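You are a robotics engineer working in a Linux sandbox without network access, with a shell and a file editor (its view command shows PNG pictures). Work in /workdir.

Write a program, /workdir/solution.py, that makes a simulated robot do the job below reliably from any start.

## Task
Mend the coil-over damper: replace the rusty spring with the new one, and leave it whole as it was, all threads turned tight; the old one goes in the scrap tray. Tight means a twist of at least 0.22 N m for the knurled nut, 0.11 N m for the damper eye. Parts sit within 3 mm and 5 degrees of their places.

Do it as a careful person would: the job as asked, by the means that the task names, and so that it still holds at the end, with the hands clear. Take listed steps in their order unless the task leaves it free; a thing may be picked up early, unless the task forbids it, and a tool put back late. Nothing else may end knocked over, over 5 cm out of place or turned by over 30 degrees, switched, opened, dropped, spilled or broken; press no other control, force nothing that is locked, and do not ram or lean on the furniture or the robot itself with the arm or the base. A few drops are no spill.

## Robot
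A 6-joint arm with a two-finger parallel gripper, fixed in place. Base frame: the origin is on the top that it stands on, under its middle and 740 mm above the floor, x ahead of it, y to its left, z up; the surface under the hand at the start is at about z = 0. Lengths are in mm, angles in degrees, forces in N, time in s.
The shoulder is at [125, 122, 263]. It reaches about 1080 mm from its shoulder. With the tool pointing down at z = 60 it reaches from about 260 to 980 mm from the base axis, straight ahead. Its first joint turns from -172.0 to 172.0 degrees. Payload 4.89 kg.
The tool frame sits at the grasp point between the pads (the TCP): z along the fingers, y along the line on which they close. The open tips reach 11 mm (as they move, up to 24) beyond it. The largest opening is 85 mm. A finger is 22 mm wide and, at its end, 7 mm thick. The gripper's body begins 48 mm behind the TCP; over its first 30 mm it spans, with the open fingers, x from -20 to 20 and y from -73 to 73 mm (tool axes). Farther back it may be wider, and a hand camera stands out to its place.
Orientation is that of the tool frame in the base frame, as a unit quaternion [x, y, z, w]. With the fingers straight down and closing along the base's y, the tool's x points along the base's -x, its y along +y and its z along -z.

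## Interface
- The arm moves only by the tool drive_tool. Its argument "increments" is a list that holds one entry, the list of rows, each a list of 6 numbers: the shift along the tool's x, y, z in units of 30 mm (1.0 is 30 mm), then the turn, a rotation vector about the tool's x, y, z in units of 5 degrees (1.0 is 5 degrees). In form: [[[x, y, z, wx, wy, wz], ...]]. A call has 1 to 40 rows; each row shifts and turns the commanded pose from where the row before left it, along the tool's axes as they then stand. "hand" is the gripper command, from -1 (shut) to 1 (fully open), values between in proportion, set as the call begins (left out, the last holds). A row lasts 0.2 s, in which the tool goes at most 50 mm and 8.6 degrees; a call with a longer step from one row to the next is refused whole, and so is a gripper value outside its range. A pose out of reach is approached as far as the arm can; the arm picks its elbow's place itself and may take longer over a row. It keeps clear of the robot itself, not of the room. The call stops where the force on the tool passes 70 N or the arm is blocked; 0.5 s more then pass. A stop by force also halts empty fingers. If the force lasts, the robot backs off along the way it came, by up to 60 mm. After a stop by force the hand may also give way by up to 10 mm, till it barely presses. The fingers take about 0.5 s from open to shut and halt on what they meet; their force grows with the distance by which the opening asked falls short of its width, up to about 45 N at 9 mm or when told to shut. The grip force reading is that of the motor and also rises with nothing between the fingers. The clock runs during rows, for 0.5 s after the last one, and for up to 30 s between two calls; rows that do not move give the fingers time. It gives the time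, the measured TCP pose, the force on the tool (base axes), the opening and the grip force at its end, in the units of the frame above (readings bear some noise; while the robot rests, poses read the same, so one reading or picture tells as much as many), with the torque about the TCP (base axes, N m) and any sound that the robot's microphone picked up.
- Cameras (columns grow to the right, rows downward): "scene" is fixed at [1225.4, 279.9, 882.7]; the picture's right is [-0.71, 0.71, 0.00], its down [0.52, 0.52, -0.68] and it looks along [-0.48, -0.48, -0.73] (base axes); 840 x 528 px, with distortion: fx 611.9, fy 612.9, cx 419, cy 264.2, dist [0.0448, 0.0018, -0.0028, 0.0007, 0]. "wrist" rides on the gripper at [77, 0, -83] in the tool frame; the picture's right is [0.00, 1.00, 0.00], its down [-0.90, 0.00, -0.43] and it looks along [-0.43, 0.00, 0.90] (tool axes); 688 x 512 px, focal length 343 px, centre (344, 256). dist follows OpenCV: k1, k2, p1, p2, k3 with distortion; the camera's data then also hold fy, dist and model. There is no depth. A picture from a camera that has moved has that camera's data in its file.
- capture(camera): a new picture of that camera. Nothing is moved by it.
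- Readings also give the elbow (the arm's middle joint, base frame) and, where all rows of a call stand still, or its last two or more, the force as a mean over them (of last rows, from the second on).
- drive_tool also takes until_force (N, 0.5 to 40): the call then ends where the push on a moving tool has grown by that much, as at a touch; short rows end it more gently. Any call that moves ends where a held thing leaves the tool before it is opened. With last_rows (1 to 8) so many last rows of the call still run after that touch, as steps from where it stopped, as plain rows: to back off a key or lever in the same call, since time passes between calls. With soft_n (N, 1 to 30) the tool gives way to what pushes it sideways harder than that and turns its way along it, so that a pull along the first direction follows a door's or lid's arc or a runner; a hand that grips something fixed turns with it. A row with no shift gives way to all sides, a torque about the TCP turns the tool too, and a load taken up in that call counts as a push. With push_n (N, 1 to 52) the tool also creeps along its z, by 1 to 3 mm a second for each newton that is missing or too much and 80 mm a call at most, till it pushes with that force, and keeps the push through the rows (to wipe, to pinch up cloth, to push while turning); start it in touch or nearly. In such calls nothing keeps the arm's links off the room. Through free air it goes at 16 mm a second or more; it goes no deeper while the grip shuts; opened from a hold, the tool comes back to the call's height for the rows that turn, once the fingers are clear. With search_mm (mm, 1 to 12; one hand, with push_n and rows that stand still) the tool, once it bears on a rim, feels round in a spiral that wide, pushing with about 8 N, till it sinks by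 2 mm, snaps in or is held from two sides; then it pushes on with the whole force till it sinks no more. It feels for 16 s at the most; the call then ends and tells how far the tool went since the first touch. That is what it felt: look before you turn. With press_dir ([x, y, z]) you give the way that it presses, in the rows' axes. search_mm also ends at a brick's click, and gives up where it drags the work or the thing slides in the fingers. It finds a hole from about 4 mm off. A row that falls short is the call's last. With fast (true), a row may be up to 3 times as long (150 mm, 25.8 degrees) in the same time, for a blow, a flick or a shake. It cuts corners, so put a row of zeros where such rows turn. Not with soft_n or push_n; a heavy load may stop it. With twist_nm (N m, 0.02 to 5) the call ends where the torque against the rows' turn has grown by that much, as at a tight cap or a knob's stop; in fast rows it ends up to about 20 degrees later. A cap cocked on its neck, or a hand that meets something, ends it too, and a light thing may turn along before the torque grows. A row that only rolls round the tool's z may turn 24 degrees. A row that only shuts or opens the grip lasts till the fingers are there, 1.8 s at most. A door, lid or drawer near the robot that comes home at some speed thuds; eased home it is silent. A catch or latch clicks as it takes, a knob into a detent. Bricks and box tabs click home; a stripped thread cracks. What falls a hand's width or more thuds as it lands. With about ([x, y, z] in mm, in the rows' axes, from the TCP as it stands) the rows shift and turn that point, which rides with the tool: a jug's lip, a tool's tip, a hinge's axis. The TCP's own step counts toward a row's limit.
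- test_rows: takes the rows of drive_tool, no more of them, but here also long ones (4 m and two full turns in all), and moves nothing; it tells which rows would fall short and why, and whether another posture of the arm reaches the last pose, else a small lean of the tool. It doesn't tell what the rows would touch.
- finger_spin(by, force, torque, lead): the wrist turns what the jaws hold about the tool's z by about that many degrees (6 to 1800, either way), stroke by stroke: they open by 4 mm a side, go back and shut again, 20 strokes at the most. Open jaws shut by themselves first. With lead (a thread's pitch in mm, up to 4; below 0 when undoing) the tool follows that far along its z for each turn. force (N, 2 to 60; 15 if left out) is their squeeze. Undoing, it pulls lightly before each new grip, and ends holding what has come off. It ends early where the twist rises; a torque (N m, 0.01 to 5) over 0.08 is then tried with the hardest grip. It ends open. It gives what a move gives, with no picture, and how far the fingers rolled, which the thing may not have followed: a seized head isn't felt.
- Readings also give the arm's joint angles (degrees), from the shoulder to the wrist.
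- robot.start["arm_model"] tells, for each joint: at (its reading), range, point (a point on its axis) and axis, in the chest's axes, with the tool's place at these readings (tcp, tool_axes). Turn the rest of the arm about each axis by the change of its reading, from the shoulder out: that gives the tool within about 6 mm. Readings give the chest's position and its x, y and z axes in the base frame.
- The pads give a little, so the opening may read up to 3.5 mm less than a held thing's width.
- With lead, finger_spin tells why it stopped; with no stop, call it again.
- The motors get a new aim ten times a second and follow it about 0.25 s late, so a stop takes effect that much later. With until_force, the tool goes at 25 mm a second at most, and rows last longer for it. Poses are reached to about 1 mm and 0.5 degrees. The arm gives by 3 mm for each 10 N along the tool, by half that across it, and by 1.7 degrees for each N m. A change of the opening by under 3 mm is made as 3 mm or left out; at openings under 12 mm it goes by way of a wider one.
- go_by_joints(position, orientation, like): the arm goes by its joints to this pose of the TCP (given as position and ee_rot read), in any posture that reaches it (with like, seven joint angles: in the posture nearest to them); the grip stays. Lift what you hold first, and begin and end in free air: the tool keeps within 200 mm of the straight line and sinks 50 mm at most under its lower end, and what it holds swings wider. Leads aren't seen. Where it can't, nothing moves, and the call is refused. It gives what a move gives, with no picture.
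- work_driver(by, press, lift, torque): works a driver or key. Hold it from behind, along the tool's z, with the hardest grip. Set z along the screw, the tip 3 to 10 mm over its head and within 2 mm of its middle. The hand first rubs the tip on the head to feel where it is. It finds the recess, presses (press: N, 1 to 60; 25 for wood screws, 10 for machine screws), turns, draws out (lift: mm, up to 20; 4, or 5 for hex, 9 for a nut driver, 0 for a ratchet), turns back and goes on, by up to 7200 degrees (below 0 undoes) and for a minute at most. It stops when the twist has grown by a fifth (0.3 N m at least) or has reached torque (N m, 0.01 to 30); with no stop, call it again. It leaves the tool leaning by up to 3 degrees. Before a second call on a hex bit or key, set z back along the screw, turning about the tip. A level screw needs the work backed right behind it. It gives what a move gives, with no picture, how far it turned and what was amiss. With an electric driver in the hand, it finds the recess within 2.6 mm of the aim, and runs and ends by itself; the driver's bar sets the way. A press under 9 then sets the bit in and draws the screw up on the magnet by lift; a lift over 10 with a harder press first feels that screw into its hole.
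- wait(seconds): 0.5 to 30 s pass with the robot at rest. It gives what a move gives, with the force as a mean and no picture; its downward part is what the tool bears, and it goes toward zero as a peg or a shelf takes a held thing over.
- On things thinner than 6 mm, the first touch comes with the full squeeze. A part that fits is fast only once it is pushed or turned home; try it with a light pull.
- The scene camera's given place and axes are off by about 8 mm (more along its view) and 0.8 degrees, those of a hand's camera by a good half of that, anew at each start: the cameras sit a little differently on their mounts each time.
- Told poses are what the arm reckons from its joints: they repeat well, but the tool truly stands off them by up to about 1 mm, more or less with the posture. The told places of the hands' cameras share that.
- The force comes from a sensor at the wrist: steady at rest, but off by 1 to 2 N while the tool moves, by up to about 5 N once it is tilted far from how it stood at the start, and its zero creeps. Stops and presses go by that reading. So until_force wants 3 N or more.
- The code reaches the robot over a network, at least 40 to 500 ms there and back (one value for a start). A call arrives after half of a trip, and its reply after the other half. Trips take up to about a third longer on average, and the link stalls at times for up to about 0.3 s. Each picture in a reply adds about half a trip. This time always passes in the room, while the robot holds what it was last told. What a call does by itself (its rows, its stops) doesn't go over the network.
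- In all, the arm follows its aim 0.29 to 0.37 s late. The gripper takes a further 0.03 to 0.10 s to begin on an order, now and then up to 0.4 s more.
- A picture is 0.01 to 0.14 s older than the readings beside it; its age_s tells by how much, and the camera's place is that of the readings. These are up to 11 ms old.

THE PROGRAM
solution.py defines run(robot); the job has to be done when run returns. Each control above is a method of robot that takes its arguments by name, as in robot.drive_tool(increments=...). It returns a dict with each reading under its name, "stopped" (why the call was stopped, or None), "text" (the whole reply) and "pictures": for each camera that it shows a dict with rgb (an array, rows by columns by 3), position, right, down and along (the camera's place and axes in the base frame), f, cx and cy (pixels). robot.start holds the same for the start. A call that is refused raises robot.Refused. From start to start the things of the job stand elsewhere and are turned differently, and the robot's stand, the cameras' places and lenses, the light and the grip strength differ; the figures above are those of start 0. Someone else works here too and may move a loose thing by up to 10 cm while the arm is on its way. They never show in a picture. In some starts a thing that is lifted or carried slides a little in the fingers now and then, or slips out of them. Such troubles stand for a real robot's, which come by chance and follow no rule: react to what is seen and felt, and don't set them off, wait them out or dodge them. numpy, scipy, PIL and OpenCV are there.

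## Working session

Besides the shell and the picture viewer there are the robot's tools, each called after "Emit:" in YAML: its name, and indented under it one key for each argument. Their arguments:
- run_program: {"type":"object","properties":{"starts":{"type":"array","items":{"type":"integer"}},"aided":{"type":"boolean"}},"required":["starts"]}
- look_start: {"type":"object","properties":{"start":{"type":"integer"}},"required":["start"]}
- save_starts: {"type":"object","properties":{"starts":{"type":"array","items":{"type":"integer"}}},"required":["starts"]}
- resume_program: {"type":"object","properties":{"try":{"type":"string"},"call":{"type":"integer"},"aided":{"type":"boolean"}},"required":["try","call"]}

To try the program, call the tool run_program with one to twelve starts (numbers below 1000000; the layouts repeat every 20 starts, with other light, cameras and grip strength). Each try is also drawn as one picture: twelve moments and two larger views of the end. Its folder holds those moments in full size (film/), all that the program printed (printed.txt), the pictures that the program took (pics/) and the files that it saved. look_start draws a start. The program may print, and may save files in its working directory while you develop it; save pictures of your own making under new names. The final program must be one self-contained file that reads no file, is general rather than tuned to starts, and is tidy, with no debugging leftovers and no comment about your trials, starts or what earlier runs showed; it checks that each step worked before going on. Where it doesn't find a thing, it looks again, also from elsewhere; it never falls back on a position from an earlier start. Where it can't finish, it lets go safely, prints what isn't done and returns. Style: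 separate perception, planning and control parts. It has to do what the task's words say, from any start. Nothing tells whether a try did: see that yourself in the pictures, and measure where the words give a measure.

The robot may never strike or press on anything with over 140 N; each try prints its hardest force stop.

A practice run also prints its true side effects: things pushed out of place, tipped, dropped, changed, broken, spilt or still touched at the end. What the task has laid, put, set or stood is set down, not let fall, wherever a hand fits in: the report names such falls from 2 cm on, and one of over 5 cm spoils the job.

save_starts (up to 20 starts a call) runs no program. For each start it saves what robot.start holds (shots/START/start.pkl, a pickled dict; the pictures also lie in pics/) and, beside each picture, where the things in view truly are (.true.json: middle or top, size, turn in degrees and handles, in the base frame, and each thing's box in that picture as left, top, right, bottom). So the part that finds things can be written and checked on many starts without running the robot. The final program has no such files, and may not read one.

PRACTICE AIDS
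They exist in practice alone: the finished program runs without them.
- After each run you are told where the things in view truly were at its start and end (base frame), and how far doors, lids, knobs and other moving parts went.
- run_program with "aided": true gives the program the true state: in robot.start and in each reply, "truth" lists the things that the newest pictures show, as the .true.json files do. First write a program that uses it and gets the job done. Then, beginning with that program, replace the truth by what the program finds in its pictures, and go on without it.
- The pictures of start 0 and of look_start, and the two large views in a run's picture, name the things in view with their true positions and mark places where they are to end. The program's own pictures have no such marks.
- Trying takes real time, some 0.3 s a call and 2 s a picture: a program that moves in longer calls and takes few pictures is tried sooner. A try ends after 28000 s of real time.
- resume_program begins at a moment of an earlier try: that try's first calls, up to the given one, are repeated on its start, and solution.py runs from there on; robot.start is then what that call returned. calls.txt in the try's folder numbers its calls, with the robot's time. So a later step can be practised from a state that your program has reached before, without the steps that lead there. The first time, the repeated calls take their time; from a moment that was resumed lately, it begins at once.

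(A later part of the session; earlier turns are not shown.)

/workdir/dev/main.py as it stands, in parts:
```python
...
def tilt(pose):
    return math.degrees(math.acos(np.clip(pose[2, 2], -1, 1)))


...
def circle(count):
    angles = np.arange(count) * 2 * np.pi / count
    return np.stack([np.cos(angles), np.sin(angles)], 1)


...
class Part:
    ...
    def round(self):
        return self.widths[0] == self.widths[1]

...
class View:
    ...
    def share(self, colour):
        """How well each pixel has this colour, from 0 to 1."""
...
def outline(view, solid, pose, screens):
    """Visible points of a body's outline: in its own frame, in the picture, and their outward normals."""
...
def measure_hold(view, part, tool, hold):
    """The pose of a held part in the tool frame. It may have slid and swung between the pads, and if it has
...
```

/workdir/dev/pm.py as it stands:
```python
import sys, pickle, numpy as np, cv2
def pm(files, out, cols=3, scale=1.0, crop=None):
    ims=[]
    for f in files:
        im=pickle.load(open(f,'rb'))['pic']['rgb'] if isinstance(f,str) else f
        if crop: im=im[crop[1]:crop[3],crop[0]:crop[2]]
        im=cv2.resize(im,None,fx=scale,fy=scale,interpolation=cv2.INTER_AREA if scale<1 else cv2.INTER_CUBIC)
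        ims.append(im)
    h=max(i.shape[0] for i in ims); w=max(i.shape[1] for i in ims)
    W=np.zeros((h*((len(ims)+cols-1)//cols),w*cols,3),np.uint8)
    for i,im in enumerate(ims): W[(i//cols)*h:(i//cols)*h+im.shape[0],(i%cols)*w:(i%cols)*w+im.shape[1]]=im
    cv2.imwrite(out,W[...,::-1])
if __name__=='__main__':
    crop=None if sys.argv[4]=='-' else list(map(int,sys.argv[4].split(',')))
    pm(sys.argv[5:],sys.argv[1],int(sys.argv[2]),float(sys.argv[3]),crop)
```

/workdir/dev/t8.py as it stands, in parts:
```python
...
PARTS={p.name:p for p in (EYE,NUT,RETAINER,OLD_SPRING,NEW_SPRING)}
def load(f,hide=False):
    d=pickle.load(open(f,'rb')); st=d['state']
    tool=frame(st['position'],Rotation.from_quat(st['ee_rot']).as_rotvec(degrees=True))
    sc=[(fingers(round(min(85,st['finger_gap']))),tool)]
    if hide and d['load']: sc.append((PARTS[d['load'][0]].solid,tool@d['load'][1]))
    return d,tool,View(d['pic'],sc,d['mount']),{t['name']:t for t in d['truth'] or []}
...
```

```bash
cd /workdir; for s in 5 12 10 14 3; do echo "#### $s"; grep -v '^      #' runs/020_start$s/log.txt | grep -n -B6 -A1 '!! \(recheck\|take\|start_thread\|check_hold\|choose\)' | cut -c1-165; done
```

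```text
#### 5
207-  transfer(knurled nut) -> Plan(tool=<[804.7, 58.0, 26.5] yaw -45 lean [32.0, -32.0]> gap=59) [1.1s]
208-  settle() -> (<[824.1, 38.9, 16.5] head -136.8 tilt 90.0>, 0.59) [0.0s]
209-  settle() -> (<[820.5, 42.7, 18.2] head -136.5 tilt 88.5>, 0.57) [0.0s]
210-  settle() -> (<[824.5, 41.2, 16.5] head -111.1 tilt 90.0>, 0.59) [0.0s]
211-  find_body() -> (<[824.5, 41.2, 16.5] head -111.1 tilt 90.0>, 0.59) [0.5s]
212-  recheck(knurled nut) -> 7.35 [0.6s] TRUE [820.0, 43.0, 17.0] yaw 45.0 tilt 90 err [-0.2, 0.0, -0.5]
213:  !! take: the knurled nut has moved
214-  !! rearrange: the knurled nut has moved
--
223-  settle() -> (<[824.6, 41.3, 16.5] head -107.6 tilt 90.0>, 0.87) [0.0s]
224-  recheck(knurled nut) -> 1.22 [0.0s] TRUE [820.0, 43.0, 17.0] yaw 45.0 tilt 90 err [-0.1, -0.1, -0.5]
225-  transfer(knurled nut) -> Plan(tool=<[799.8, 49.2, 26.5] yaw -18 lean [43.0, -14.0]> gap=59) [0.5s]
226-  settle() -> (<[828.0, 41.5, 16.5] head -101.5 tilt 90.0>, 0.56) [0.0s]
227-  settle() -> (<[824.5, 42.4, 17.6] head -101.4 tilt 90.7>, 0.84) [0.0s]
228-  recheck(knurled nut) -> 2.62 [0.1s] TRUE [820.0, 43.0, 17.0] yaw 45.0 tilt 90 err [-0.4, 0.4, 0.5]
229:  !! take: the fingers did not close on the part
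230-  !! rearrange: the fingers did not close on the part
--
264-  transfer(knurled nut) -> Plan(tool=<[560.1, -195.0, 24.9] yaw -30 lean [-0.0, -0.0]> gap=59) [0.1s]
265-  settle() -> (<[559.7, -194.9, 0.0] head -104.2 tilt 0.0>, 1.00) [0.0s]
266-  recheck(knurled nut) -> 0.43 [0.0s] TRUE [560.0, -195.0, 5.0] yaw -136.0 tilt 0 err [-0.3, 0.1, 0.0]
267-  transfer(knurled nut) -> Plan(tool=<[559.7, -194.9, 24.9] yaw -30 lean [-0.0, -0.0]> gap=59) [0.1s]
268-  settle() -> (<[559.7, -195.0, 0.0] head -106.2 tilt 0.0>, 0.98) [0.0s]
269-  recheck(knurled nut) -> 0.13 [0.0s] TRUE [560.0, -195.0, 5.0] yaw -136.0 tilt 0 err [-0.3, 0.0, 0.0]
270:  !! take: the part slipped out of the fingers
271-  !! fit: the part slipped out of the fingers
#### 12
250-  settle() -> (<[635.0, 65.0, 16.5] head -89.6 tilt 90.0>, 0.57) [0.0s]
251-  settle() -> (<[634.0, 65.2, 17.4] head -89.6 tilt 94.8>, 0.75) [0.0s]
252-  recheck(knurled nut) -> 2.67 [0.1s] TRUE [640.0, 65.0, 16.0] yaw 90.0 tilt 90 err [-1.0, 0.2, 1.0]
253-  measure_hold(knurled nut) -> <[14.0, -0.0, 25.7] yaw 90 lean [-50.0, -0.0]> [0.0s]
254-  check_hold(knurled nut) -> None [0.0s] TRUE [640.0, 66.0, 42.0] yaw 90.0 tilt 90 err [-1.2, -0.1, 1.3]
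255-  take(knurled nut) -> None [1.3s] TRUE [640.0, 66.0, 42.0] yaw 90.0 tilt 90 err [-1.2, -0.1, 1.3]
256:  !! choose: the knurled nut cannot be brought there as it is held
257-  !! rearrange: the knurled nut cannot be brought there as it is held
--
318-  measure_hold(knurled nut) -> <[-1.6, 0.0, 17.8] head -90.0 tilt 0.5> [0.0s]
319-  check_hold(knurled nut) -> None [0.0s] TRUE [639.0, 65.0, 21.0] yaw 75.0 tilt 180 err [-0.0, 0.0, -0.1]
320-  carry(knurled nut) -> None [0.1s] TRUE [640.0, 65.0, 21.0] yaw 75.0 tilt 179 err [-0.5, 0.2, -0.2]
321-  lower(knurled nut) -> True [0.0s] TRUE [640.0, 65.0, 5.0] yaw 75.0 tilt 180 err [-0.0, -0.0, -0.0] foot -0.1
322-  settle() -> (<[639.6, 65.2, 10.0] yaw 88 lean [0.0, -0.0]>, 1.00) [0.0s]
323-  recheck(knurled nut) -> 0.44 [0.0s] TRUE [640.0, 65.0, 5.0] yaw 75.0 tilt 180 err [-0.4, 0.2, 0.0]
324:  !! start_thread: the knurled nut finds no thread this way up
325-  !! fit: the knurled nut finds no thread this way up
--
358-  recheck(knurled nut) -> 1.92 [0.0s] TRUE [640.0, 65.0, 16.0] yaw 90.0 tilt 90 err [-0.3, 0.4, 0.5]
359-  transfer(knurled nut) -> Plan(tool=<[660.7, 65.8, 26.5] yaw 1 lean [-45.0, -1.0]> gap=59) [0.4s]
360-  settle() -> (<[634.5, 65.4, 16.5] head -89.6 tilt 90.0>, 0.54) [0.0s]
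361-  settle() -> (<[633.5, 65.1, 17.3] head -89.7 tilt 94.7>, 0.67) [0.0s]
362-  settle() -> (<[634.5, 65.5, 16.5] head 90.1 tilt 90.0>, 0.49) [0.0s]
363-  find_body() -> (<[634.5, 65.5, 16.5] head 90.1 tilt 90.0>, 0.49) [0.1s]
364:  !! recheck: the knurled nut is not where it was
365:  !! take: the knurled nut is not where it was
366-  !! rearrange: the knurled nut is not where it was
#### 10
178-  settle() -> (<[692.9, 70.2, 16.5] head -89.9 tilt 90.0>, 0.49) [0.0s]
179-  settle() -> (<[692.1, 70.2, 17.2] head -89.9 tilt 93.9>, 0.65) [0.0s]
180-  recheck(knurled nut) -> 2.35 [0.1s] TRUE [698.0, 70.0, 17.0] yaw 91.0 tilt 90 err [-0.9, 0.2, -0.1]
181-  measure_hold(knurled nut) -> <[14.4, 0.0, 24.6] yaw 90 lean [-53.0, -0.0]> [0.0s]
182-  check_hold(knurled nut) -> None [0.0s] TRUE [698.0, 70.0, 42.0] yaw 91.0 tilt 90 err [-1.9, -0.7, 0.6]
183-  take(knurled nut) -> None [1.0s] TRUE [698.0, 70.0, 42.0] yaw 91.0 tilt 90 err [-1.9, -0.7, 0.6]
184:  !! choose: the knurled nut cannot be brought there as it is held
185-  !! rearrange: the knurled nut cannot be brought there as it is held
#### 14
171-  recheck(knurled nut) -> 1.20 [0.0s] TRUE [639.0, 70.0, 17.0] yaw 90.0 tilt 90 err [0.6, -0.2, -0.5]
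172-  transfer(knurled nut) -> Plan(tool=<[660.6, 69.9, 26.5] yaw 0 lean [-45.0, -0.0]> gap=59) [0.5s]
173-  settle() -> (<[634.4, 70.8, 16.5] head -90.5 tilt 90.0>, 0.52) [0.0s]
174-  settle() -> (<[634.5, 70.1, 17.6] head -89.5 tilt 90.9>, 0.62) [0.0s]
175-  settle() -> (<[634.4, 70.9, 16.5] head 89.5 tilt 90.0>, 0.52) [0.0s]
176-  find_body() -> (<[634.4, 70.9, 16.5] head 89.5 tilt 90.0>, 0.52) [0.1s]
177:  !! recheck: the knurled nut is not where it was
178:  !! take: the knurled nut is not where it was
179-  !! rearrange: the knurled nut is not where it was
#### 3
147-  transfer(knurled nut) -> Plan(tool=<[781.6, -52.3, 25.9] yaw -15 lean [43.0, -12.0]> gap=59) [0.3s]
148-  settle() -> (<[790.8, -54.8, 10.0] yaw -177 lean [-0.0, 0.0]>, 0.96) [0.0s]
149-  recheck(knurled nut) -> 0.42 [0.0s] TRUE [791.0, -56.0, 5.0] yaw 144.0 tilt 0 err [-0.2, 1.2, -0.0]
150-  transfer(knurled nut) -> Plan(tool=<[781.1, -52.2, 25.9] yaw -15 lean [43.0, -12.0]> gap=59) [0.2s]
151-  settle() -> (<[791.3, -55.3, 10.0] yaw -181 lean [-0.0, 0.0]>, 0.89) [0.0s]
152-  recheck(knurled nut) -> 0.72 [0.0s] TRUE [791.0, -56.0, 5.0] yaw 144.0 tilt 0 err [0.3, 0.7, -0.0]
153:  !! take: the part slipped out of the fingers
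154-  !! rearrange: the part slipped out of the fingers
--
203-  measure_hold(damper eye) -> <[-2.8, -0.1, 44.9] yaw -360 lean [1.0, 0.0]> [0.0s]
204-  check_hold(damper eye) -> None [0.0s] TRUE [810.0, -205.0, 237.0] yaw 175.0 tilt 3 err [2.2, 0.1, -1.7]
205-  measure_hold(damper eye) -> <[-3.2, -0.1, 45.3] yaw -360 lean [1.0, 0.0]> [0.0s]
206-  check_hold(damper eye) -> None [0.0s] TRUE [809.0, -205.0, 214.0] yaw 175.0 tilt 2 err [2.2, 0.5, -1.8]
207-  carry(damper eye) -> None [0.1s] TRUE [808.0, -204.0, 215.0] yaw 175.0 tilt 2 err [2.2, -0.4, -2.0]
208-  lower(damper eye) -> True [0.0s] TRUE [808.0, -205.0, 201.0] yaw 175.0 tilt 5 err [2.6, 0.2, -1.3] foot 178.4
209:  !! start_thread: the thread of the damper eye did not take
210-  !! fit: the thread of the damper eye did not take
```

```bash
cd /workdir && grep -v '^      #' runs/020_start3/log.txt | sed -n '188,240p' | cut -c1-165; grep -n -B40 '!! start_thread' runs/020_start3/log.txt | grep -E 'picture|hold|lower' | cut -c1-150
```

```text
  screw_home(knurled nut) -> 0.72 [0.1s] TRUE [810.0, -205.0, 167.0] yaw -61.0 tilt 0 err [0.7, 0.7, 0.4]
  settle() -> (<[810.6, -204.2, 162.4] head -76.6 tilt 0.2>, 0.65) [0.0s]
  fit(knurled nut) -> None [1.9s] TRUE [810.0, -205.0, 167.0] yaw -61.0 tilt 0 err [0.6, 0.8, 0.4]
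== fit (damper eye) at call 320
  transfer(damper eye) -> Plan(tool=<[651.1, -74.4, 42.0] yaw -0 lean [0.0, -0.0]> gap=42) [0.0s]
  transfer(damper eye) -> Plan(tool=<[651.1, -74.4, 42.0] yaw -0 lean [0.0, -0.0]> gap=42) [0.0s]
  settle() -> (<[650.7, -74.6, -0.0] head -0.6 tilt 0.0>, 0.77) [0.0s]
  recheck(damper eye) -> 0.54 [0.0s] TRUE [650.0, -75.0, 21.0] yaw 180.0 tilt 0 err [0.7, 0.4, 0.3]
  transfer(damper eye) -> Plan(tool=<[650.7, -74.6, 42.0] yaw -1 lean [0.0, -0.0]> gap=42) [0.0s]
  settle() -> (<[651.2, -74.5, 0.0] head -1.1 tilt 0.0>, 0.77) [0.0s]
  recheck(damper eye) -> 0.63 [0.0s] TRUE [650.0, -75.0, 21.0] yaw 180.0 tilt 0 err [1.2, 0.5, 0.3]
  measure_hold(damper eye) -> <[-1.1, -0.0, 42.0] yaw -360 lean [0.0, 0.0]> [0.0s]
  check_hold(damper eye) -> None [0.0s] TRUE [650.0, -76.0, 46.0] yaw 180.0 tilt 0 err [0.5, 0.9, 0.2]
  take(damper eye) -> None [0.2s] TRUE [650.0, -76.0, 46.0] yaw 180.0 tilt 0 err [0.5, 0.9, 0.2]
  choose(damper eye) -> <[810.9, -204.5, 178.0] head -0.2 tilt 0.0> [0.0s] TRUE [650.0, -76.0, 46.0] yaw 180.0 tilt 0 err [0.5, 0.9, 0.2]
  measure_hold(damper eye) -> <[-2.8, -0.1, 44.9] yaw -360 lean [1.0, 0.0]> [0.0s]
  check_hold(damper eye) -> None [0.0s] TRUE [810.0, -205.0, 237.0] yaw 175.0 tilt 3 err [2.2, 0.1, -1.7]
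  measure_hold(damper eye) -> <[-3.2, -0.1, 45.3] yaw -360 lean [1.0, 0.0]> [0.0s]
  check_hold(damper eye) -> None [0.0s] TRUE [809.0, -205.0, 214.0] yaw 175.0 tilt 2 err [2.2, 0.5, -1.8]
  carry(damper eye) -> None [0.1s] TRUE [808.0, -204.0, 215.0] yaw 175.0 tilt 2 err [2.2, -0.4, -2.0]
  lower(damper eye) -> True [0.0s] TRUE [808.0, -205.0, 201.0] yaw 175.0 tilt 5 err [2.6, 0.2, -1.3] foot 178.4
  !! start_thread: the thread of the damper eye did not take
  !! fit: the thread of the damper eye did not take
== recover () at call 348
  choose(damper eye) -> <[670.8, -104.4, 0.0] head -22.5 tilt 0.2> [0.0s] TRUE [812.0, -205.0, 220.0] yaw -7.0 tilt 5 err [-0.4, 0.8, -1.9]
  lower(damper eye) -> True [0.0s] TRUE [671.0, -104.0, 22.0] yaw 157.0 tilt 5 err [1.4, -0.7, -1.7] foot -1.0
  put_aside() -> None [0.1s]
  recover() -> None [0.1s]
== fit (damper eye) at call 355
  settle() -> (<[1034.7, -203.9, -0.0] head 0.4 tilt 0.0>, 0.92) [0.0s]
  track_tray() -> False [0.0s]
  settle() -> (<[867.1, -318.0, 0.0] head -4.6 tilt 0.0>, 0.56) [0.0s]
== inspect (damper eye, [672.4, -104.7, 21.3]) at call 357
  settle() -> (<[673.2, -105.1, -0.0] head 157.7 tilt 0.0>, 0.89) [0.0s]
  settle() -> (<[657.9, -91.5, 9.0] head 57.0 tilt 90.0>, 0.28) [0.0s]
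  find_body() -> (<[673.2, -105.1, -0.0] head 157.7 tilt 0.0>, 0.89) [0.3s]
  settle() -> (<[673.4, -105.2, -0.4] head 156.8 tilt 0.4>, 0.92) [0.0s]
  inspect(damper eye) -> True [0.5s] TRUE [672.0, -105.0, 21.0] yaw 157.0 tilt 0 err [1.2, -0.1, 0.3]
  transfer(damper eye) -> Plan(tool=<[673.2, -105.1, 42.0] yaw -22 lean [0.0, -0.0]> gap=42) [0.0s]
  transfer(damper eye) -> Plan(tool=<[673.2, -105.1, 42.0] yaw -22 lean [0.0, -0.0]> gap=42) [0.0s]
  settle() -> (<[673.2, -104.5, -0.0] head 157.6 tilt 0.0>, 0.85) [0.0s]
  recheck(damper eye) -> 0.63 [0.0s] TRUE [672.0, -105.0, 21.0] yaw 157.0 tilt 0 err [1.2, 0.5, 0.3]
  transfer(damper eye) -> Plan(tool=<[673.2, -104.5, 42.0] yaw -22 lean [0.0, -0.0]> gap=42) [0.0s]
  settle() -> (<[673.0, -104.9, -0.0] head 157.0 tilt 0.0>, 0.86) [0.0s]
  recheck(damper eye) -> 0.52 [0.0s] TRUE [672.0, -105.0, 21.0] yaw 157.0 tilt 0 err [1.0, 0.1, 0.3]
  measure_hold(damper eye) -> <[0.1, 0.1, 42.2] yaw -180 lean [-0.0, -0.0]> [0.0s]
  check_hold(damper eye) -> None [0.0s] TRUE [672.0, -105.0, 46.0] yaw 157.0 tilt 1 err [1.2, 0.7, -0.2]
  take(damper eye) -> None [0.2s] TRUE [672.0, -105.0, 46.0] yaw 157.0 tilt 1 err [1.2, 0.7, -0.2]
  choose(damper eye) -> <[810.9, -204.5, 178.0] head 179.8 tilt 0.0> [0.0s] TRUE [672.0, -105.0, 46.0] yaw 157.0 tilt 1 err [1.2, 0.7, -0.2]
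  measure_hold(damper eye) -> <[-1.3, 0.1, 44.9] yaw 180 lean [1.0, -0.0]> [0.0s]
  check_hold(damper eye) -> None [0.0s] TRUE [809.0, -206.0, 236.0] yaw 175.0 tilt 3 err [2.0, 0.9, -0.5]
  measure_hold(damper eye) -> <[-1.3, 0.0, 45.4] yaw 180 lean [1.0, 0.0]> [0.0s]
  check_hold(damper eye) -> None [0.0s] TRUE [809.0, -206.0, 214.0] yaw 175.0 tilt 1 err [1.6, 0.6, -0.6]
521-      #326 picture v056
526-      #329 picture v057
527-  measure_hold(damper eye) -> <[-1.1, -0.0, 42.0] yaw -360 lean [0.0, 0.0]> [0.0s]
528-  check_hold(damper eye) -> None [0.0s] TRUE [650.0, -76.0, 46.0] yaw 180.0 tilt 0 err [0.5, 0.9, 0.2]
533-      #332 picture v058
534-  measure_hold(damper eye) -> <[-2.8, -0.1, 44.9] yaw -360 lean [1.0, 0.0]> [0.0s]
535-  check_hold(damper eye) -> None [0.0s] TRUE [810.0, -205.0, 237.0] yaw 175.0 tilt 3 err [2.2, 0.1, -1.7]
537-      #334 picture v059
538-  measure_hold(damper eye) -> <[-3.2, -0.1, 45.3] yaw -360 lean [1.0, 0.0]> [0.0s]
539-  check_hold(damper eye) -> None [0.0s] TRUE [809.0, -205.0, 214.0] yaw 175.0 tilt 2 err [2.2, 0.5, -1.8]
544-  lower(damper eye) -> True [0.0s] TRUE [808.0, -205.0, 201.0] yaw 175.0 tilt 5 err [2.6, 0.2, -1.3] foot 178.4
```

```bash
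cd /workdir && cat > dev/t20.py <<'EOF'
import sys; sys.path.insert(0,'dev')
from t8 import *
from pm import pm
ims=[]
for f in sys.argv[1:]:
    d,tool,v,T=load(f); part=PARTS[d['load'][0]]; h=measure_hold(v,part,tool,d['load'][1])
    im=cv2.resize(d['pic']['rgb'],None,fx=4,fy=4,interpolation=cv2.INTER_CUBIC)
    pts,px,n=outline(v,part.solid,tool@h,[])
    for p in px: cv2.circle(im,tuple(((p+0.5)*4).astype(int)),1,(255,0,255),-1)
    sh=cv2.resize((v.share(part.solid.colour)*255).astype(np.uint8),None,fx=4,fy=4)
    ims+= [im[760:1400,1080:1680], np.dstack([sh]*3)[760:1400,1080:1680]]
    print(f,h[:3,3].round(1),tilt(tool@h),T.get(part.name))
pm(ims[0::2]+ims[1::2],'/tmp/a.png',len(sys.argv)-1,0.8)
EOF
python dev/t20.py runs/020_start3/v057.pkl runs/020_start3/v058.pkl runs/020_start3/v059.pkl | cut -c1-250; sed -n '527,562p' runs/020_start3/log.txt | cut -c1-190
```

```text
runs/020_start3/v057.pkl [-1.1 -0.  42. ] 0.07272222022940111 {'name': 'damper eye', 'centre': [650.0, -76.0, 46.0], 'size': [29.0, 18.0, 42.0], 'yaw': 180.0, 'tilt': 0, 'foot_top_z': [25.0, 67.0]}
runs/020_start3/v058.pkl [-2.8 -0.1 44.9] 1.3360612151400422 {'name': 'damper eye', 'centre': [810.0, -205.0, 237.0], 'size': [29.0, 18.0, 42.0], 'yaw': 175.0, 'tilt': 3, 'foot_top_z': [215.0, 259.0]}
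runs/020_start3/v059.pkl [-3.2 -0.1 45.3] 0.25648227274631735 {'name': 'damper eye', 'centre': [809.0, -205.0, 214.0], 'size': [29.0, 18.0, 42.0], 'yaw': 175.0, 'tilt': 2, 'foot_top_z': [192.0, 236.0]}
  measure_hold(damper eye) -> <[-1.1, -0.0, 42.0] yaw -360 lean [0.0, 0.0]> [0.0s]
  check_hold(damper eye) -> None [0.0s] TRUE [650.0, -76.0, 46.0] yaw 180.0 tilt 0 err [0.5, 0.9, 0.2]
  take(damper eye) -> None [0.2s] TRUE [650.0, -76.0, 46.0] yaw 180.0 tilt 0 err [0.5, 0.9, 0.2]
  choose(damper eye) -> <[810.9, -204.5, 178.0] head -0.2 tilt 0.0> [0.0s] TRUE [650.0, -76.0, 46.0] yaw 180.0 tilt 0 err [0.5, 0.9, 0.2]
      #330 t=752.0 rows=15 {} p=[808.8, -205.3, 258.4] yaw=-0.1 lean=[-0.1, 0.0] F=[0.2, -0.2, -0.3] T=0.01 Z=-0.007 gap=16.0 
      #331 t=753.9 rows=4 {} p=[809.9, -204.6, 258.9] yaw=-5.0 lean=[0.0, -0.0] F=[0.1, 0.1, -0.2] T=-0.01 Z=-0.007 gap=16.0 
      #332 picture v058
  measure_hold(damper eye) -> <[-2.8, -0.1, 44.9] yaw -360 lean [1.0, 0.0]> [0.0s]
  check_hold(damper eye) -> None [0.0s] TRUE [810.0, -205.0, 237.0] yaw 175.0 tilt 3 err [2.2, 0.1, -1.7]
      #333 t=756.7 rows=4 {} p=[808.9, -204.2, 236.3] yaw=-5.0 lean=[-1.1, 0.3] F=[0.5, 0.1, -0.2] T=-0.02 Z=-0.007 gap=16.0 
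      #334 picture v059
  measure_hold(damper eye) -> <[-3.2, -0.1, 45.3] yaw -360 lean [1.0, 0.0]> [0.0s]
  check_hold(damper eye) -> None [0.0s] TRUE [809.0, -205.0, 214.0] yaw 175.0 tilt 2 err [2.2, 0.5, -1.8]
      #335 t=759.1 rows=2 {} p=[807.9, -204.1, 237.1] yaw=-5.0 lean=[-1.1, 0.3] F=[-0.4, 0.3, -0.6] T=-0.02 Z=-0.007 gap=16.0 
  carry(damper eye) -> None [0.1s] TRUE [808.0, -204.0, 215.0] yaw 175.0 tilt 2 err [2.2, -0.4, -2.0]
      #336 t=761.1 rows=4 {'until_force': 4} p=[807.9, -204.0, 229.3] yaw=-5.0 lean=[-1.1, 0.3] F=[-0.2, 0.3, -0.5] T=0.01 Z=-0.007 gap=16.0 
      #337 t=763.6 rows=11 {'until_force': 3} p=[808.3, -204.5, 223.8] yaw=-5.0 lean=[-1.1, 0.3] F=[0.2, 0.4, -0.6] T=-0.01 Z=-0.007 gap=16.0 ["stopped in row 8: the force on the tool change
  lower(damper eye) -> True [0.0s] TRUE [808.0, -205.0, 201.0] yaw 175.0 tilt 5 err [2.6, 0.2, -1.3] foot 178.4
      #338 t=765.6 rows=4 {} p=[808.4, -204.5, 223.4] yaw=-5.0 lean=[-1.1, 0.3] F=[0.53, 0.16, -0.55] T=-0.01 Z=-0.007 gap=16.0 
      #339 t=767.5 rows=4 {} p=[808.3, -204.4, 223.3] yaw=-5.0 lean=[-1.1, 0.3] F=[0.21, 0.2, -0.48] T=-0.02 Z=-0.007 gap=16.0 
      #340 t=769.5 rows=4 {} p=[808.3, -204.4, 222.6] yaw=-5.0 lean=[-1.1, 0.3] F=[0.0, 0.25, -0.33] T=-0.01 Z=-0.007 gap=16.0 
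      #341 t=771.5 rows=4 {} p=[808.3, -204.4, 222.6] yaw=-5.0 lean=[-1.1, 0.3] F=[-0.15, 0.33, 2.39] T=0.0 Z=-0.007 gap=16.0 
      #342 t=773.4 rows=4 {} p=[808.3, -204.5, 222.6] yaw=-5.0 lean=[-1.1, 0.3] F=[-0.05, 0.3, 2.9] T=-0.01 Z=-0.007 gap=16.0 
      #343 t=779.2 rows=23 {'twist_nm': 0.18} p=[813.2, -204.5, 222.7] yaw=-187.6 lean=[1.0, -0.3] F=[-2.8, -1.2, 4.0] T=-0.01 Z=-0.007 gap=16.0 
      #344 t=781.1 rows=4 {} p=[813.2, -204.5, 222.7] yaw=-187.7 lean=[1.0, -0.3] F=[-2.97, -0.78, 3.89] T=-0.01 Z=-0.007 gap=16.0 
      #345 t=783.1 rows=4 {} p=[813.2, -204.6, 222.7] yaw=-187.6 lean=[0.9, -0.3] F=[-3.06, -0.14, 2.13] T=-0.01 Z=-0.007 gap=16.0 
      #346 t=785.0 rows=4 {} p=[813.2, -204.6, 222.7] yaw=-187.7 lean=[0.9, -0.3] F=[-3.03, -0.19, 2.08] T=-0.01 Z=-0.007 gap=16.0 
      #347 t=787.0 rows=4 {} p=[813.2, -204.5, 223.5] yaw=-187.5 lean=[1.0, -0.2] F=[-0.28, -0.23, -0.36] T=-0.01 Z=-0.007 gap=16.0 
      #348 t=789.0 rows=4 {} p=[814.1, -205.0, 225.5] yaw=-187.5 lean=[1.1, -0.2] F=[0.12, 0.26, -0.85] T=-0.02 Z=-0.007 gap=16.0 
  !! start_thread: the thread of the damper eye did not take
  !! fit: the thread of the damper eye did not take
== recover () at call 348
      #349 t=790.9 rows=4 {} p=[814.1, -204.7, 228.4] yaw=-187.5 lean=[1.1, -0.2] F=[-0.21, 0.07, -0.76] T=-0.01 Z=-0.007 gap=16.0 
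      #350 t=792.5 rows=2 {} p=[813.9, -204.6, 242.2] yaw=-187.5 lean=[1.1, -0.2] F=[-0.1, 0.4, -0.9] T=-0.02 Z=-0.007 gap=16.0 
  choose(damper eye) -> <[670.8, -104.4, 0.0] head -22.5 tilt 0.2> [0.0s] TRUE [812.0, -205.0, 220.0] yaw -7.0 tilt 5 err [-0.4, 0.8, -1.9]
      #351 t=798.7 rows=25 {} p=[669.8, -103.4, 85.5] yaw=-22.7 lean=[-1.0, 0.2] F=[-0.3, 0.3, 0.1] T=0.03 Z=-0.007 gap=16.0 
```

View /tmp/a.png

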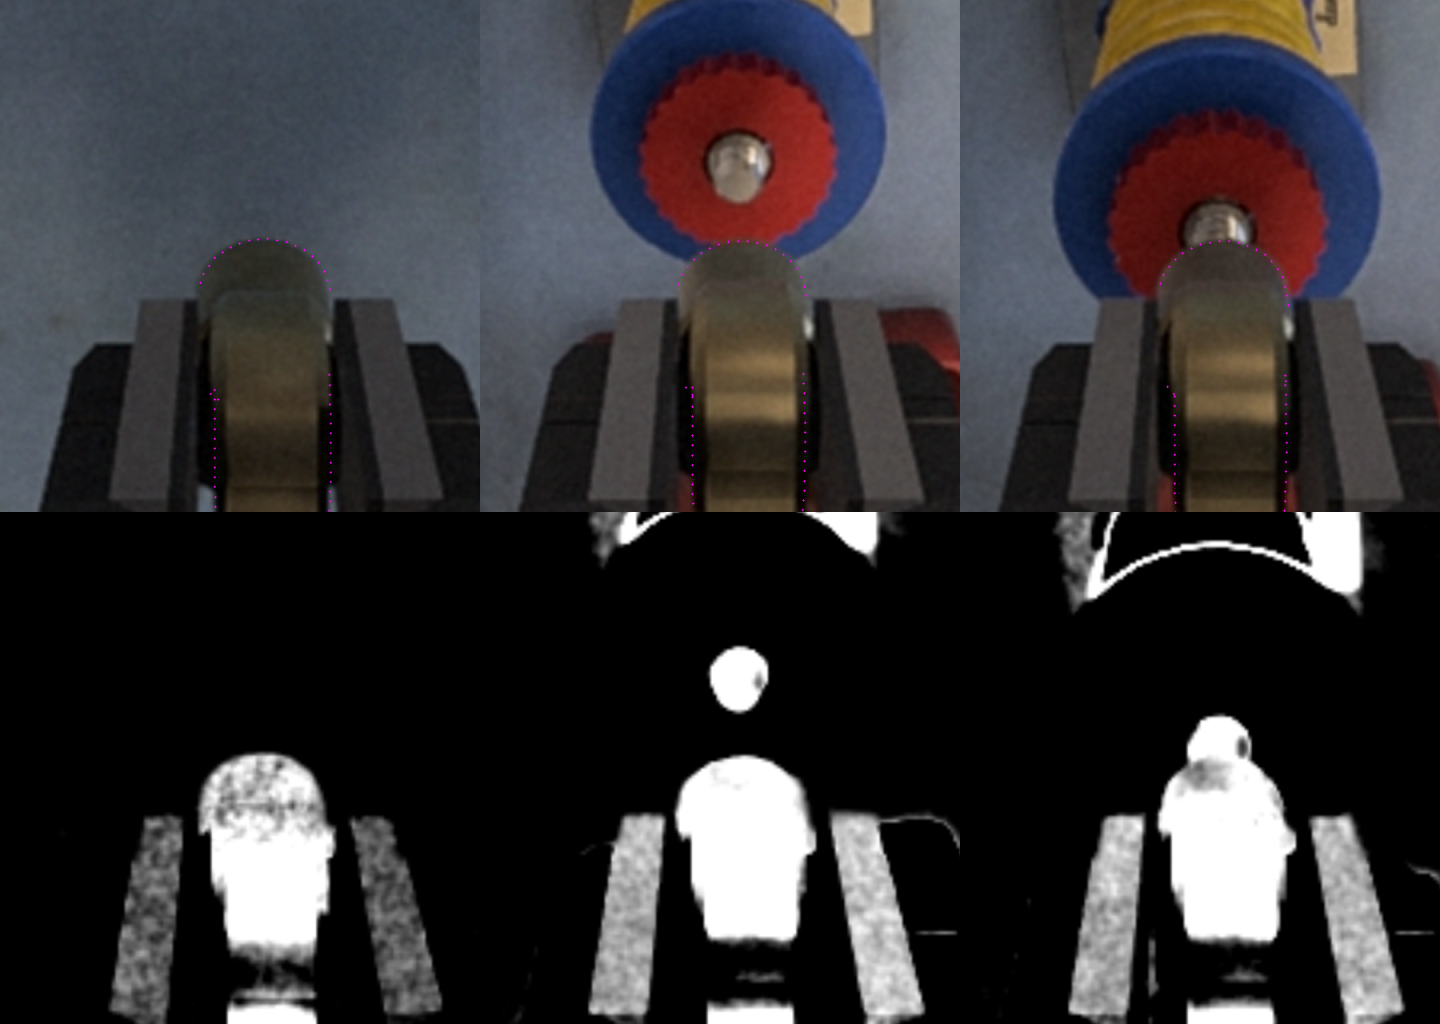

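```bash
cd /workdir && for f in runs/01[1238]*/log.txt runs/019*/log.txt runs/020*/log.txt; do awk '/== fit \(damper eye/{f=1} f' $f | grep -E '^  (take|carry)\(damper eye' | grep TRUE | sed -e 's/.*TRUE//' -e 's/\[[^]]*\] yaw [-0-9.]*//' | tr '\n' '|' | sed "s|^|${f:5:12} |"; echo; done | grep tilt; grep -l 'did not take' runs/*/printed.txt
```

```text
011_start0/l   tilt 0 err [0.3, 0.4, -0.0]|  tilt 1 err [0.1, 0.2, -0.2]|
011_start8/l   tilt 0 err [-0.3, 0.4, 0.3]|  tilt 1 err [0.2, -0.0, 0.8]|
012_start2/l   tilt 0 err [-0.3, -0.4, 0.7]|  tilt 1 err [-0.4, -0.3, 1.0]|
012_start4/l   tilt 1 err [0.1, -0.0, -0.2]|  tilt 0 err [-0.4, -0.2, 1.1]|
012_start6/l   tilt 0 err [-0.0, 0.5, 0.5]|  tilt 0 err [0.3, 0.8, 0.7]|
012_start7/l   tilt 93 err [-0.1, -0.8, 0.4]|  tilt 93 err [-1.6, 0.4, 0.3]|  tilt 93 err [-1.2, 0.2, -0.6]|  tilt 1 err [-0.1, 0.4, 0.6]|  tilt 1 err [0.3, 0.2, 0.0]|
012_start9/l   tilt 0 err [0.5, 1.0, 0.1]|  tilt 1 err [0.4, 1.2, 0.3]|
013_start11/   tilt 0 err [-0.6, -0.1, 0.6]|  tilt 93 err [-0.3, 0.2, 0.1]|  tilt 6 err [-0.4, -0.4, -1.6]|  tilt 0 err [-0.4, 0.0, -0.6]|  tilt 0 err [-0.3, 0.4, 0.6]|
013_start13/   tilt 93 err [-0.6, 0.2, 0.7]|  tilt 4 err [-0.7, 0.9, 0.5]|  tilt 0 err [0.7, 0.1, -0.2]|  tilt 1 err [0.4, 0.1, 0.0]|
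013_start17/   tilt 0 err [-0.4, -0.2, -0.8]|  tilt 1 err [-0.3, 0.1, 0.8]|
013_start3/l   tilt 93 err [-2.1, 1.3, 1.0]|  tilt 4 err [-0.3, 0.8, -0.5]|  tilt 0 err [0.8, -0.3, 0.2]|  tilt 1 err [0.9, 0.9, 0.6]|
018_start19/   tilt 0 err [-0.1, 0.1, -0.5]|  tilt 0 err [-0.6, -0.5, 1.7]|
019_start0/l   tilt 0 err [0.9, 0.0, -0.0]|  tilt 1 err [0.1, 0.4, 0.1]|
019_start12/   tilt 1 err [0.6, 0.4, -0.2]|  tilt 2 err [0.8, -0.2, 0.1]|
019_start17/   tilt 0 err [0.1, -0.6, -0.0]|  tilt 1 err [-0.8, 0.2, 0.2]|
019_start19/   tilt 1 err [0.3, -0.1, -0.0]|  tilt 1 err [-0.5, -0.8, 1.0]|
019_start5/l   tilt 0 err [-0.9, -0.2, 0.2]|  tilt 0 err [-1.5, 0.1, 1.1]|
019_start8/l   tilt 1 err [0.6, 0.2, 0.3]|  tilt 0 err [-0.7, 0.9, 1.4]|
020_start10/   tilt 0 err [0.4, -0.8, -0.7]|  tilt 2 err [0.6, -0.4, 0.5]|
020_start12/   tilt 0 err [-0.5, -0.0, -0.3]|  tilt 1 err [0.2, 0.2, 0.1]|
020_start14/   tilt 0 err [0.7, 0.0, 0.0]|  tilt 1 err [0.9, 0.1, -0.8]|
020_start3/l   tilt 0 err [0.5, 0.9, 0.2]|  tilt 2 err [2.2, -0.4, -2.0]|  tilt 1 err [1.2, 0.7, -0.2]|  tilt 1 err [1.6, 0.5, -0.5]|
020_start5/l   tilt 0 err [-0.3, -0.3, -0.1]|  tilt 0 err [-0.7, 0.3, 1.0]|
020_start8/l   tilt 0 err [0.7, -0.2, 0.1]|  tilt 1 err [-0.2, 0.4, 0.3]|
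runs/015_start35/printed.txt
runs/017_start65/printed.txt
runs/019_start8/printed.txt
runs/020_start3/printed.txt
```

```bash
cd /workdir && for r in 015_start35 017_start65; do cat runs/$r/printed.txt; awk '/== fit \(damper eye/{f=1} f' runs/$r/log.txt | grep -E 'measure_hold|lower|start_thread|choose' | cut -c1-130; done; echo; for f in runs/01[4-7]*/log.txt; do awk '/== fit \(damper eye/{f=1} f' $f | grep -E 'measure_hold|lower\(' | head -4 | sed -e 's/.*-> <//' -e 's/yaw.*lean//' -e 's/> \[.*//' -e 's/.*foot/foot/' | tr '\n' '|'; echo " ${f:5:11}"; done
```

```text
Setback: the thread of the damper eye did not take.
The damper is mended and the rusty spring is in the scrap tray.
  measure_hold(damper eye) -> <[0.2, -0.0, 41.7] yaw 0 lean [-0.0, -0.0]> [0.0s]
  choose(damper eye) -> <[810.4, -153.3, 178.0] head 0.7 tilt 0.0> [0.0s]
  measure_hold(damper eye) -> <[0.5, -0.1, 41.4] yaw 0 lean [-0.0, 0.0]> [0.0s]
  measure_hold(damper eye) -> <[1.0, -0.2, 40.9] yaw 0 lean [-0.0, 0.0]> [0.0s]
  lower(damper eye) -> True [0.0s] foot 179.2
  start_thread(damper eye) -> 180.60 [0.0s]
  measure_hold(damper eye) -> <[-0.2, -0.0, 40.9] yaw 0 lean [-1.0, 0.0]> [0.0s]
  choose(damper eye) -> <[810.4, -153.3, 178.0] head 0.7 tilt 0.0> [0.0s]
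  measure_hold(damper eye) -> <[-0.0, -0.1, 40.4] yaw 0 lean [-1.0, 0.0]> [0.0s]
  measure_hold(damper eye) -> <[0.3, 0.0, 40.6] yaw -0 lean [-1.0, 0.0]> [0.0s]
  lower(damper eye) -> True [0.0s] foot 178.2
  !! start_thread: the thread of the damper eye did not take
  measure_hold(damper eye) -> <[-0.8, -0.1, 43.1] yaw -360 lean [0.0, 0.0]> [0.0s]
  choose(damper eye) -> <[810.4, -153.3, 178.0] head 0.7 tilt 0.0> [0.0s]
  measure_hold(damper eye) -> <[-0.8, -0.1, 42.3] yaw -0 lean [-0.0, -0.0]> [0.0s]
  measure_hold(damper eye) -> <[-0.8, -0.1, 42.4] yaw -0 lean [-1.0, -0.0]> [0.0s]
  lower(damper eye) -> True [0.0s] foot 178.9
  start_thread(damper eye) -> 180.70 [0.0s]
Setback: the part slipped out of the fingers.
Setback: the thread of the knurled nut did not take.
Setback: the part slipped out of the fingers.
The damper is mended and the rusty spring is scrapped.
  measure_hold(damper eye) -> <[-0.9, 0.0, 41.7] yaw 0 lean [-0.0, -0.0]> [0.0s]
  choose(damper eye) -> <[809.9, -154.8, 178.0] head -0.7 tilt 0.0> [0.0s]
  measure_hold(damper eye) -> <[-3.2, -0.0, 45.2] yaw -360 lean [2.0, -0.0]> [0.0s]
  measure_hold(damper eye) -> <[-3.2, -0.1, 45.4] yaw -360 lean [2.0, 0.0]> [0.0s]
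  lower(damper eye) -> True [0.0s] foot 176.8
  start_thread(damper eye) -> 178.00 [0.0s]

[-0.1, 0.1, 42.3]  [-0.0, -0.0]|[-0.0, 0.1, 41.9]  [-1.0, -0.0]|[0.2, 0.0, 42.0]  [-1.0, -0.0]|foot 178.7| 014_start20
[0.3, -0.0, 41.7]  [-0.0, 0.0]|[0.2, 0.0, 41.3]  [-0.0, -0.0]|[0.7, 0.0, 40.6]  [-0.0, 0.0]|foot 179.3| 014_start21
[-0.3, -0.0, 41.7]  [-0.0, 0.0]|[-0.3, -0.1, 41.8]  [-0.0, 0.0]|[-0.4, -0.1, 41.5]  [-1.0, -0.0]|foot 178.4| 014_start22
[-0.3, -0.0, 41.7]  [-0.0, 0.0]|[-0.3, -0.2, 41.2]  [-1.0, 0.0]|[-0.4, -0.2, 41.3]  [-1.0, 0.0]|foot 178.7| 014_start23
[-0.4, 0.0, 41.9]  [0.0, 0.0]|[-0.0, 0.1, 42.2]  [0.0, 0.0]|[0.0, -0.0, 41.7]  [-0.0, 0.0]|foot 179.0| 014_start24
[-0.8, 0.1, 41.6]  [-0.0, -0.0]|[-0.8, 0.1, 41.5]  [-1.0, -0.0]|[-0.5, 0.1, 41.5]  [-1.0, 0.0]|foot 178.8| 014_start25
[-1.1, -0.0, 41.8]  [-0.0, 0.0]|[-1.1, -0.2, 41.8]  [-1.0, 0.0]|[-1.6, -0.3, 42.0]  [-1.0, 0.0]|foot 178.0| 014_start26
[-1.0, 0.0, 42.7]  [0.0, -0.0]|[-1.3, 0.1, 42.7]  [-0.0, -0.0]|[-1.1, 0.2, 42.4]  [-1.0, -0.0]|foot 178.7| 014_start27
[0.8, -0.0, 41.4]  [-0.0, 0.0]|[0.7, -0.1, 41.0]  [-0.0, 0.0]|[0.8, 0.1, 41.5]  [-1.0, -0.0]|foot 178.7| 014_start28
[0.0, 0.0, 41.7]  [-0.0, -0.0]|[0.5, 0.1, 40.9]  [-1.0, -0.0]|[0.6, 0.1, 40.8]  [-1.0, -0.0]|foot 180.3| 014_start29
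[0.0, 0.0, 41.7]  [-0.0, 0.0]|[0.2, -0.1, 41.1]  [-1.0, 0.0]|[0.7, -0.2, 40.9]  [-1.0, 0.0]|foot 179.2| 014_start36
[-0.8, 0.1, 42.1]  [-0.0, -0.0]|[-0.4, 0.1, 41.8]  [-1.0, -0.0]|[-0.3, 0.1, 41.6]  [-1.0, 0.0]|foot 178.4| 014_start38
[0.2, -0.1, 42.4]  [-0.0, -0.0]|[0.2, -0.1, 41.9]  [-1.0, -0.0]|[0.7, -0.2, 41.8]  [-1.0, -0.0]|foot 178.7| 015_start30
[-0.1, 0.0, 41.7]  [0.0, 0.0]|[-0.3, 0.1, 44.0]  [2.0, 0.0]|[0.5, 0.1, 44.0]  [2.0, 0.0]|foot 179.1| 015_start31
[-0.4, 0.0, 41.5]  [-0.0, -0.0]|[-0.1, -0.0, 40.7]  [-1.0, -0.0]|[0.4, -0.1, 41.0]  [-2.0, 0.0]|foot 178.7| 015_start32
[1.5, 0.0, 42.3]  [-0.0, -0.0]|[1.2, 0.1, 41.7]  [-1.0, -0.0]|[1.6, 0.1, 41.4]  [-1.0, -0.0]|foot 178.7| 015_start33
[0.9, -0.0, 42.3]  [-0.0, 0.0]|[0.9, -0.1, 41.9]  [-0.0, 0.0]|[1.0, -0.1, 41.7]  [-1.0, 0.0]|foot 178.9| 015_start34
[0.2, -0.0, 41.7]  [-0.0, -0.0]|[0.5, -0.1, 41.4]  [-0.0, 0.0]|[1.0, -0.2, 40.9]  [-0.0, 0.0]|foot 179.2| 015_start35
[-0.7, -0.0, 41.8]  [0.0, 0.0]|[-0.8, -0.1, 41.6]  [-0.0, 0.0]|[-0.5, -0.0, 41.4]  [-1.0, -0.0]|foot 178.5| 015_start37
[0.6, -0.1, 42.5]  [-0.0, 0.0]|[0.8, -0.1, 41.7]  [-0.0, 0.0]|[1.2, -0.2, 40.8]  [-0.0, 0.0]|foot 179.4| 015_start39
[-1.5, -0.0, 41.8]  [0.0, 0.0]|[-1.4, -0.1, 41.6]  [-0.0, 0.0]|[-1.0, -0.1, 41.6]  [-0.0, -0.0]|foot 178.7| 015_start47
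[-0.3, 0.1, 41.4]  [0.0, 0.0]|[-0.1, 0.0, 41.4]  [0.0, 0.0]|[0.3, 0.1, 41.0]  [0.0, 0.0]|foot 179.4| 015_start48
[0.3, -0.0, 42.0]  [-1.0, 0.0]|[0.5, -0.0, 41.7]  [-1.0, 0.0]|[0.7, -0.1, 41.6]  [-1.0, 0.0]|foot 178.7| 015_start49
[0.1, 0.0, 51.9]  [3.0, 0.0]|[-0.4, 0.1, 52.6]  [3.0, -0.0]|[-0.2, 0.2, 53.1]  [3.0, -0.0]|foot 182.6| 015_start56
[-0.3, -0.0, 42.1]  [-0.0, 0.0]|[-0.1, -0.1, 41.7]  [-1.0, 0.0]|[-0.2, -0.1, 42.1]  [-1.0, 0.0]|foot 178.4| 016_start40
[0.1, -0.1, 41.7]  [-0.0, -0.0]|[0.1, -0.1, 41.5]  [-1.0, -0.0]|[0.3, -0.0, 41.6]  [-1.0, -0.0]|foot 178.4| 016_start41
[-0.3, -0.0, 42.1]  [-0.0, 0.0]|[-0.2, -0.0, 42.0]  [-1.0, 0.0]|[0.2, -0.1, 41.8]  [-1.0, 0.0]|foot 178.6| 016_start42
[-0.3, 0.0, 41.7]  [-0.0, 0.0]|[-0.6, -0.0, 41.4]  [-1.0, 0.0]|[-0.4, -0.1, 41.6]  [-1.0, 0.0]|foot 178.0| 016_start43
[-0.3, -0.0, 41.9]  [-0.0, 0.0]|[0.1, -0.1, 41.6]  [-0.0, 0.0]|[-0.1, -0.1, 41.7]  [-1.0, 0.0]|foot 178.7| 016_start44
[-0.7, 0.0, 42.0]  [0.0, -0.0]|[-0.5, 0.1, 41.6]  [0.0, -0.0]|[-0.7, 0.1, 41.7]  [-0.0, -0.0]|foot 178.5| 016_start45
 016_start46
[1.2, -0.0, 43.2]  [0.0, 0.0]|[1.7, -0.1, 42.3]  [-0.0, 0.0]|[2.0, -0.1, 41.9]  [-0.0, 0.0]|foot 179.2| 016_start54
[0.8, -0.0, 41.5]  [-0.0, 0.0]|[1.6, -0.1, 42.2]  [-0.0, 0.0]|[1.9, -0.2, 41.9]  [-0.0, 0.0]|foot 179.4| 016_start55
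[-1.1, -0.1, 41.9]  [-0.0, -0.0]|[-1.2, -0.0, 42.0]  [-1.0, -0.0]|[-0.9, -0.1, 42.2]  [-1.0, -0.0]|foot 178.2| 016_start57
[0.2, -0.0, 41.8]  [-0.0, 0.0]|[0.2, -0.0, 42.6]  [-0.0, -0.0]|[0.6, -0.1, 42.6]  [-1.0, 0.0]|foot 180.0| 016_start58
[0.8, -0.0, 41.7]  [0.0, 0.0]|[1.0, -0.0, 41.6]  [-0.0, 0.0]|[1.8, -0.1, 40.7]  [-1.0, 0.0]|foot 181.0| 016_start59
 017_start46
[0.3, 0.0, 42.4]  [-0.0, 0.0]|[0.1, 0.0, 41.6]  [-0.0, 0.0]|[0.6, 0.1, 41.2]  [-0.0, 0.0]|foot 178.7| 017_start50
[0.1, 0.0, 41.8]  [-0.0, -0.0]|[0.2, 0.1, 41.0]  [-0.0, -0.0]|[0.7, 0.1, 40.8]  [-0.0, 0.0]|foot 179.2| 017_start51
[0.5, -0.0, 41.7]  [-0.0, 0.0]|[0.5, -0.0, 41.3]  [-0.0, 0.0]|[1.1, -0.2, 40.8]  [-0.0, 0.0]|foot 179.6| 017_start52
[-0.2, 0.0, 42.0]  [-0.0, 0.0]|[-0.4, 0.0, 41.8]  [-0.0, 0.0]|[0.5, -0.0, 41.5]  [-1.0, 0.0]|foot 178.4| 017_start53
[-0.1, -0.0, 41.6]  [-0.0, 0.0]|[0.1, -0.1, 41.6]  [-0.0, 0.0]|[0.1, -0.1, 41.8]  [-1.0, 0.0]|foot 178.5| 017_start60
[-0.4, -0.1, 42.3]  [-0.0, -0.0]|[-0.6, -0.1, 41.9]  [-1.0, -0.0]|[-0.0, -0.2, 42.0]  [-2.0, -0.0]|foot 178.4| 017_start61
[4.3, 0.0, 52.0]  [2.0, 0.0]|[2.3, 0.1, 53.9]  [3.0, -0.0]|[2.1, 0.2, 54.3]  [3.0, -0.0]|foot 185.6| 017_start62
[-0.5, -0.0, 41.5]  [-0.0, 0.0]|[-0.4, -0.0, 41.1]  [-1.0, 0.0]|[-0.7, -0.0, 41.3]  [-1.0, 0.0]|foot 178.2| 017_start63
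[-0.2, -0.0, 41.8]  [-0.0, 0.0]|[-0.0, -0.0, 41.4]  [-0.0, 0.0]|[0.2, -0.0, 41.5]  [-1.0, 0.0]|foot 180.9| 017_start64
[-0.9, 0.0, 41.7]  [-0.0, -0.0]|[-3.2, -0.0, 45.2]  [2.0, -0.0]|[-3.2, -0.1, 45.4]  [2.0, 0.0]|foot 176.8| 017_start65
[-1.4, 0.0, 41.2]  [-0.0, -0.0]|[-1.5, 0.1, 41.0]  [-1.0, -0.0]|[-0.8, 0.1, 41.3]  [-1.0, -0.0]|foot 178.2| 017_start66
```

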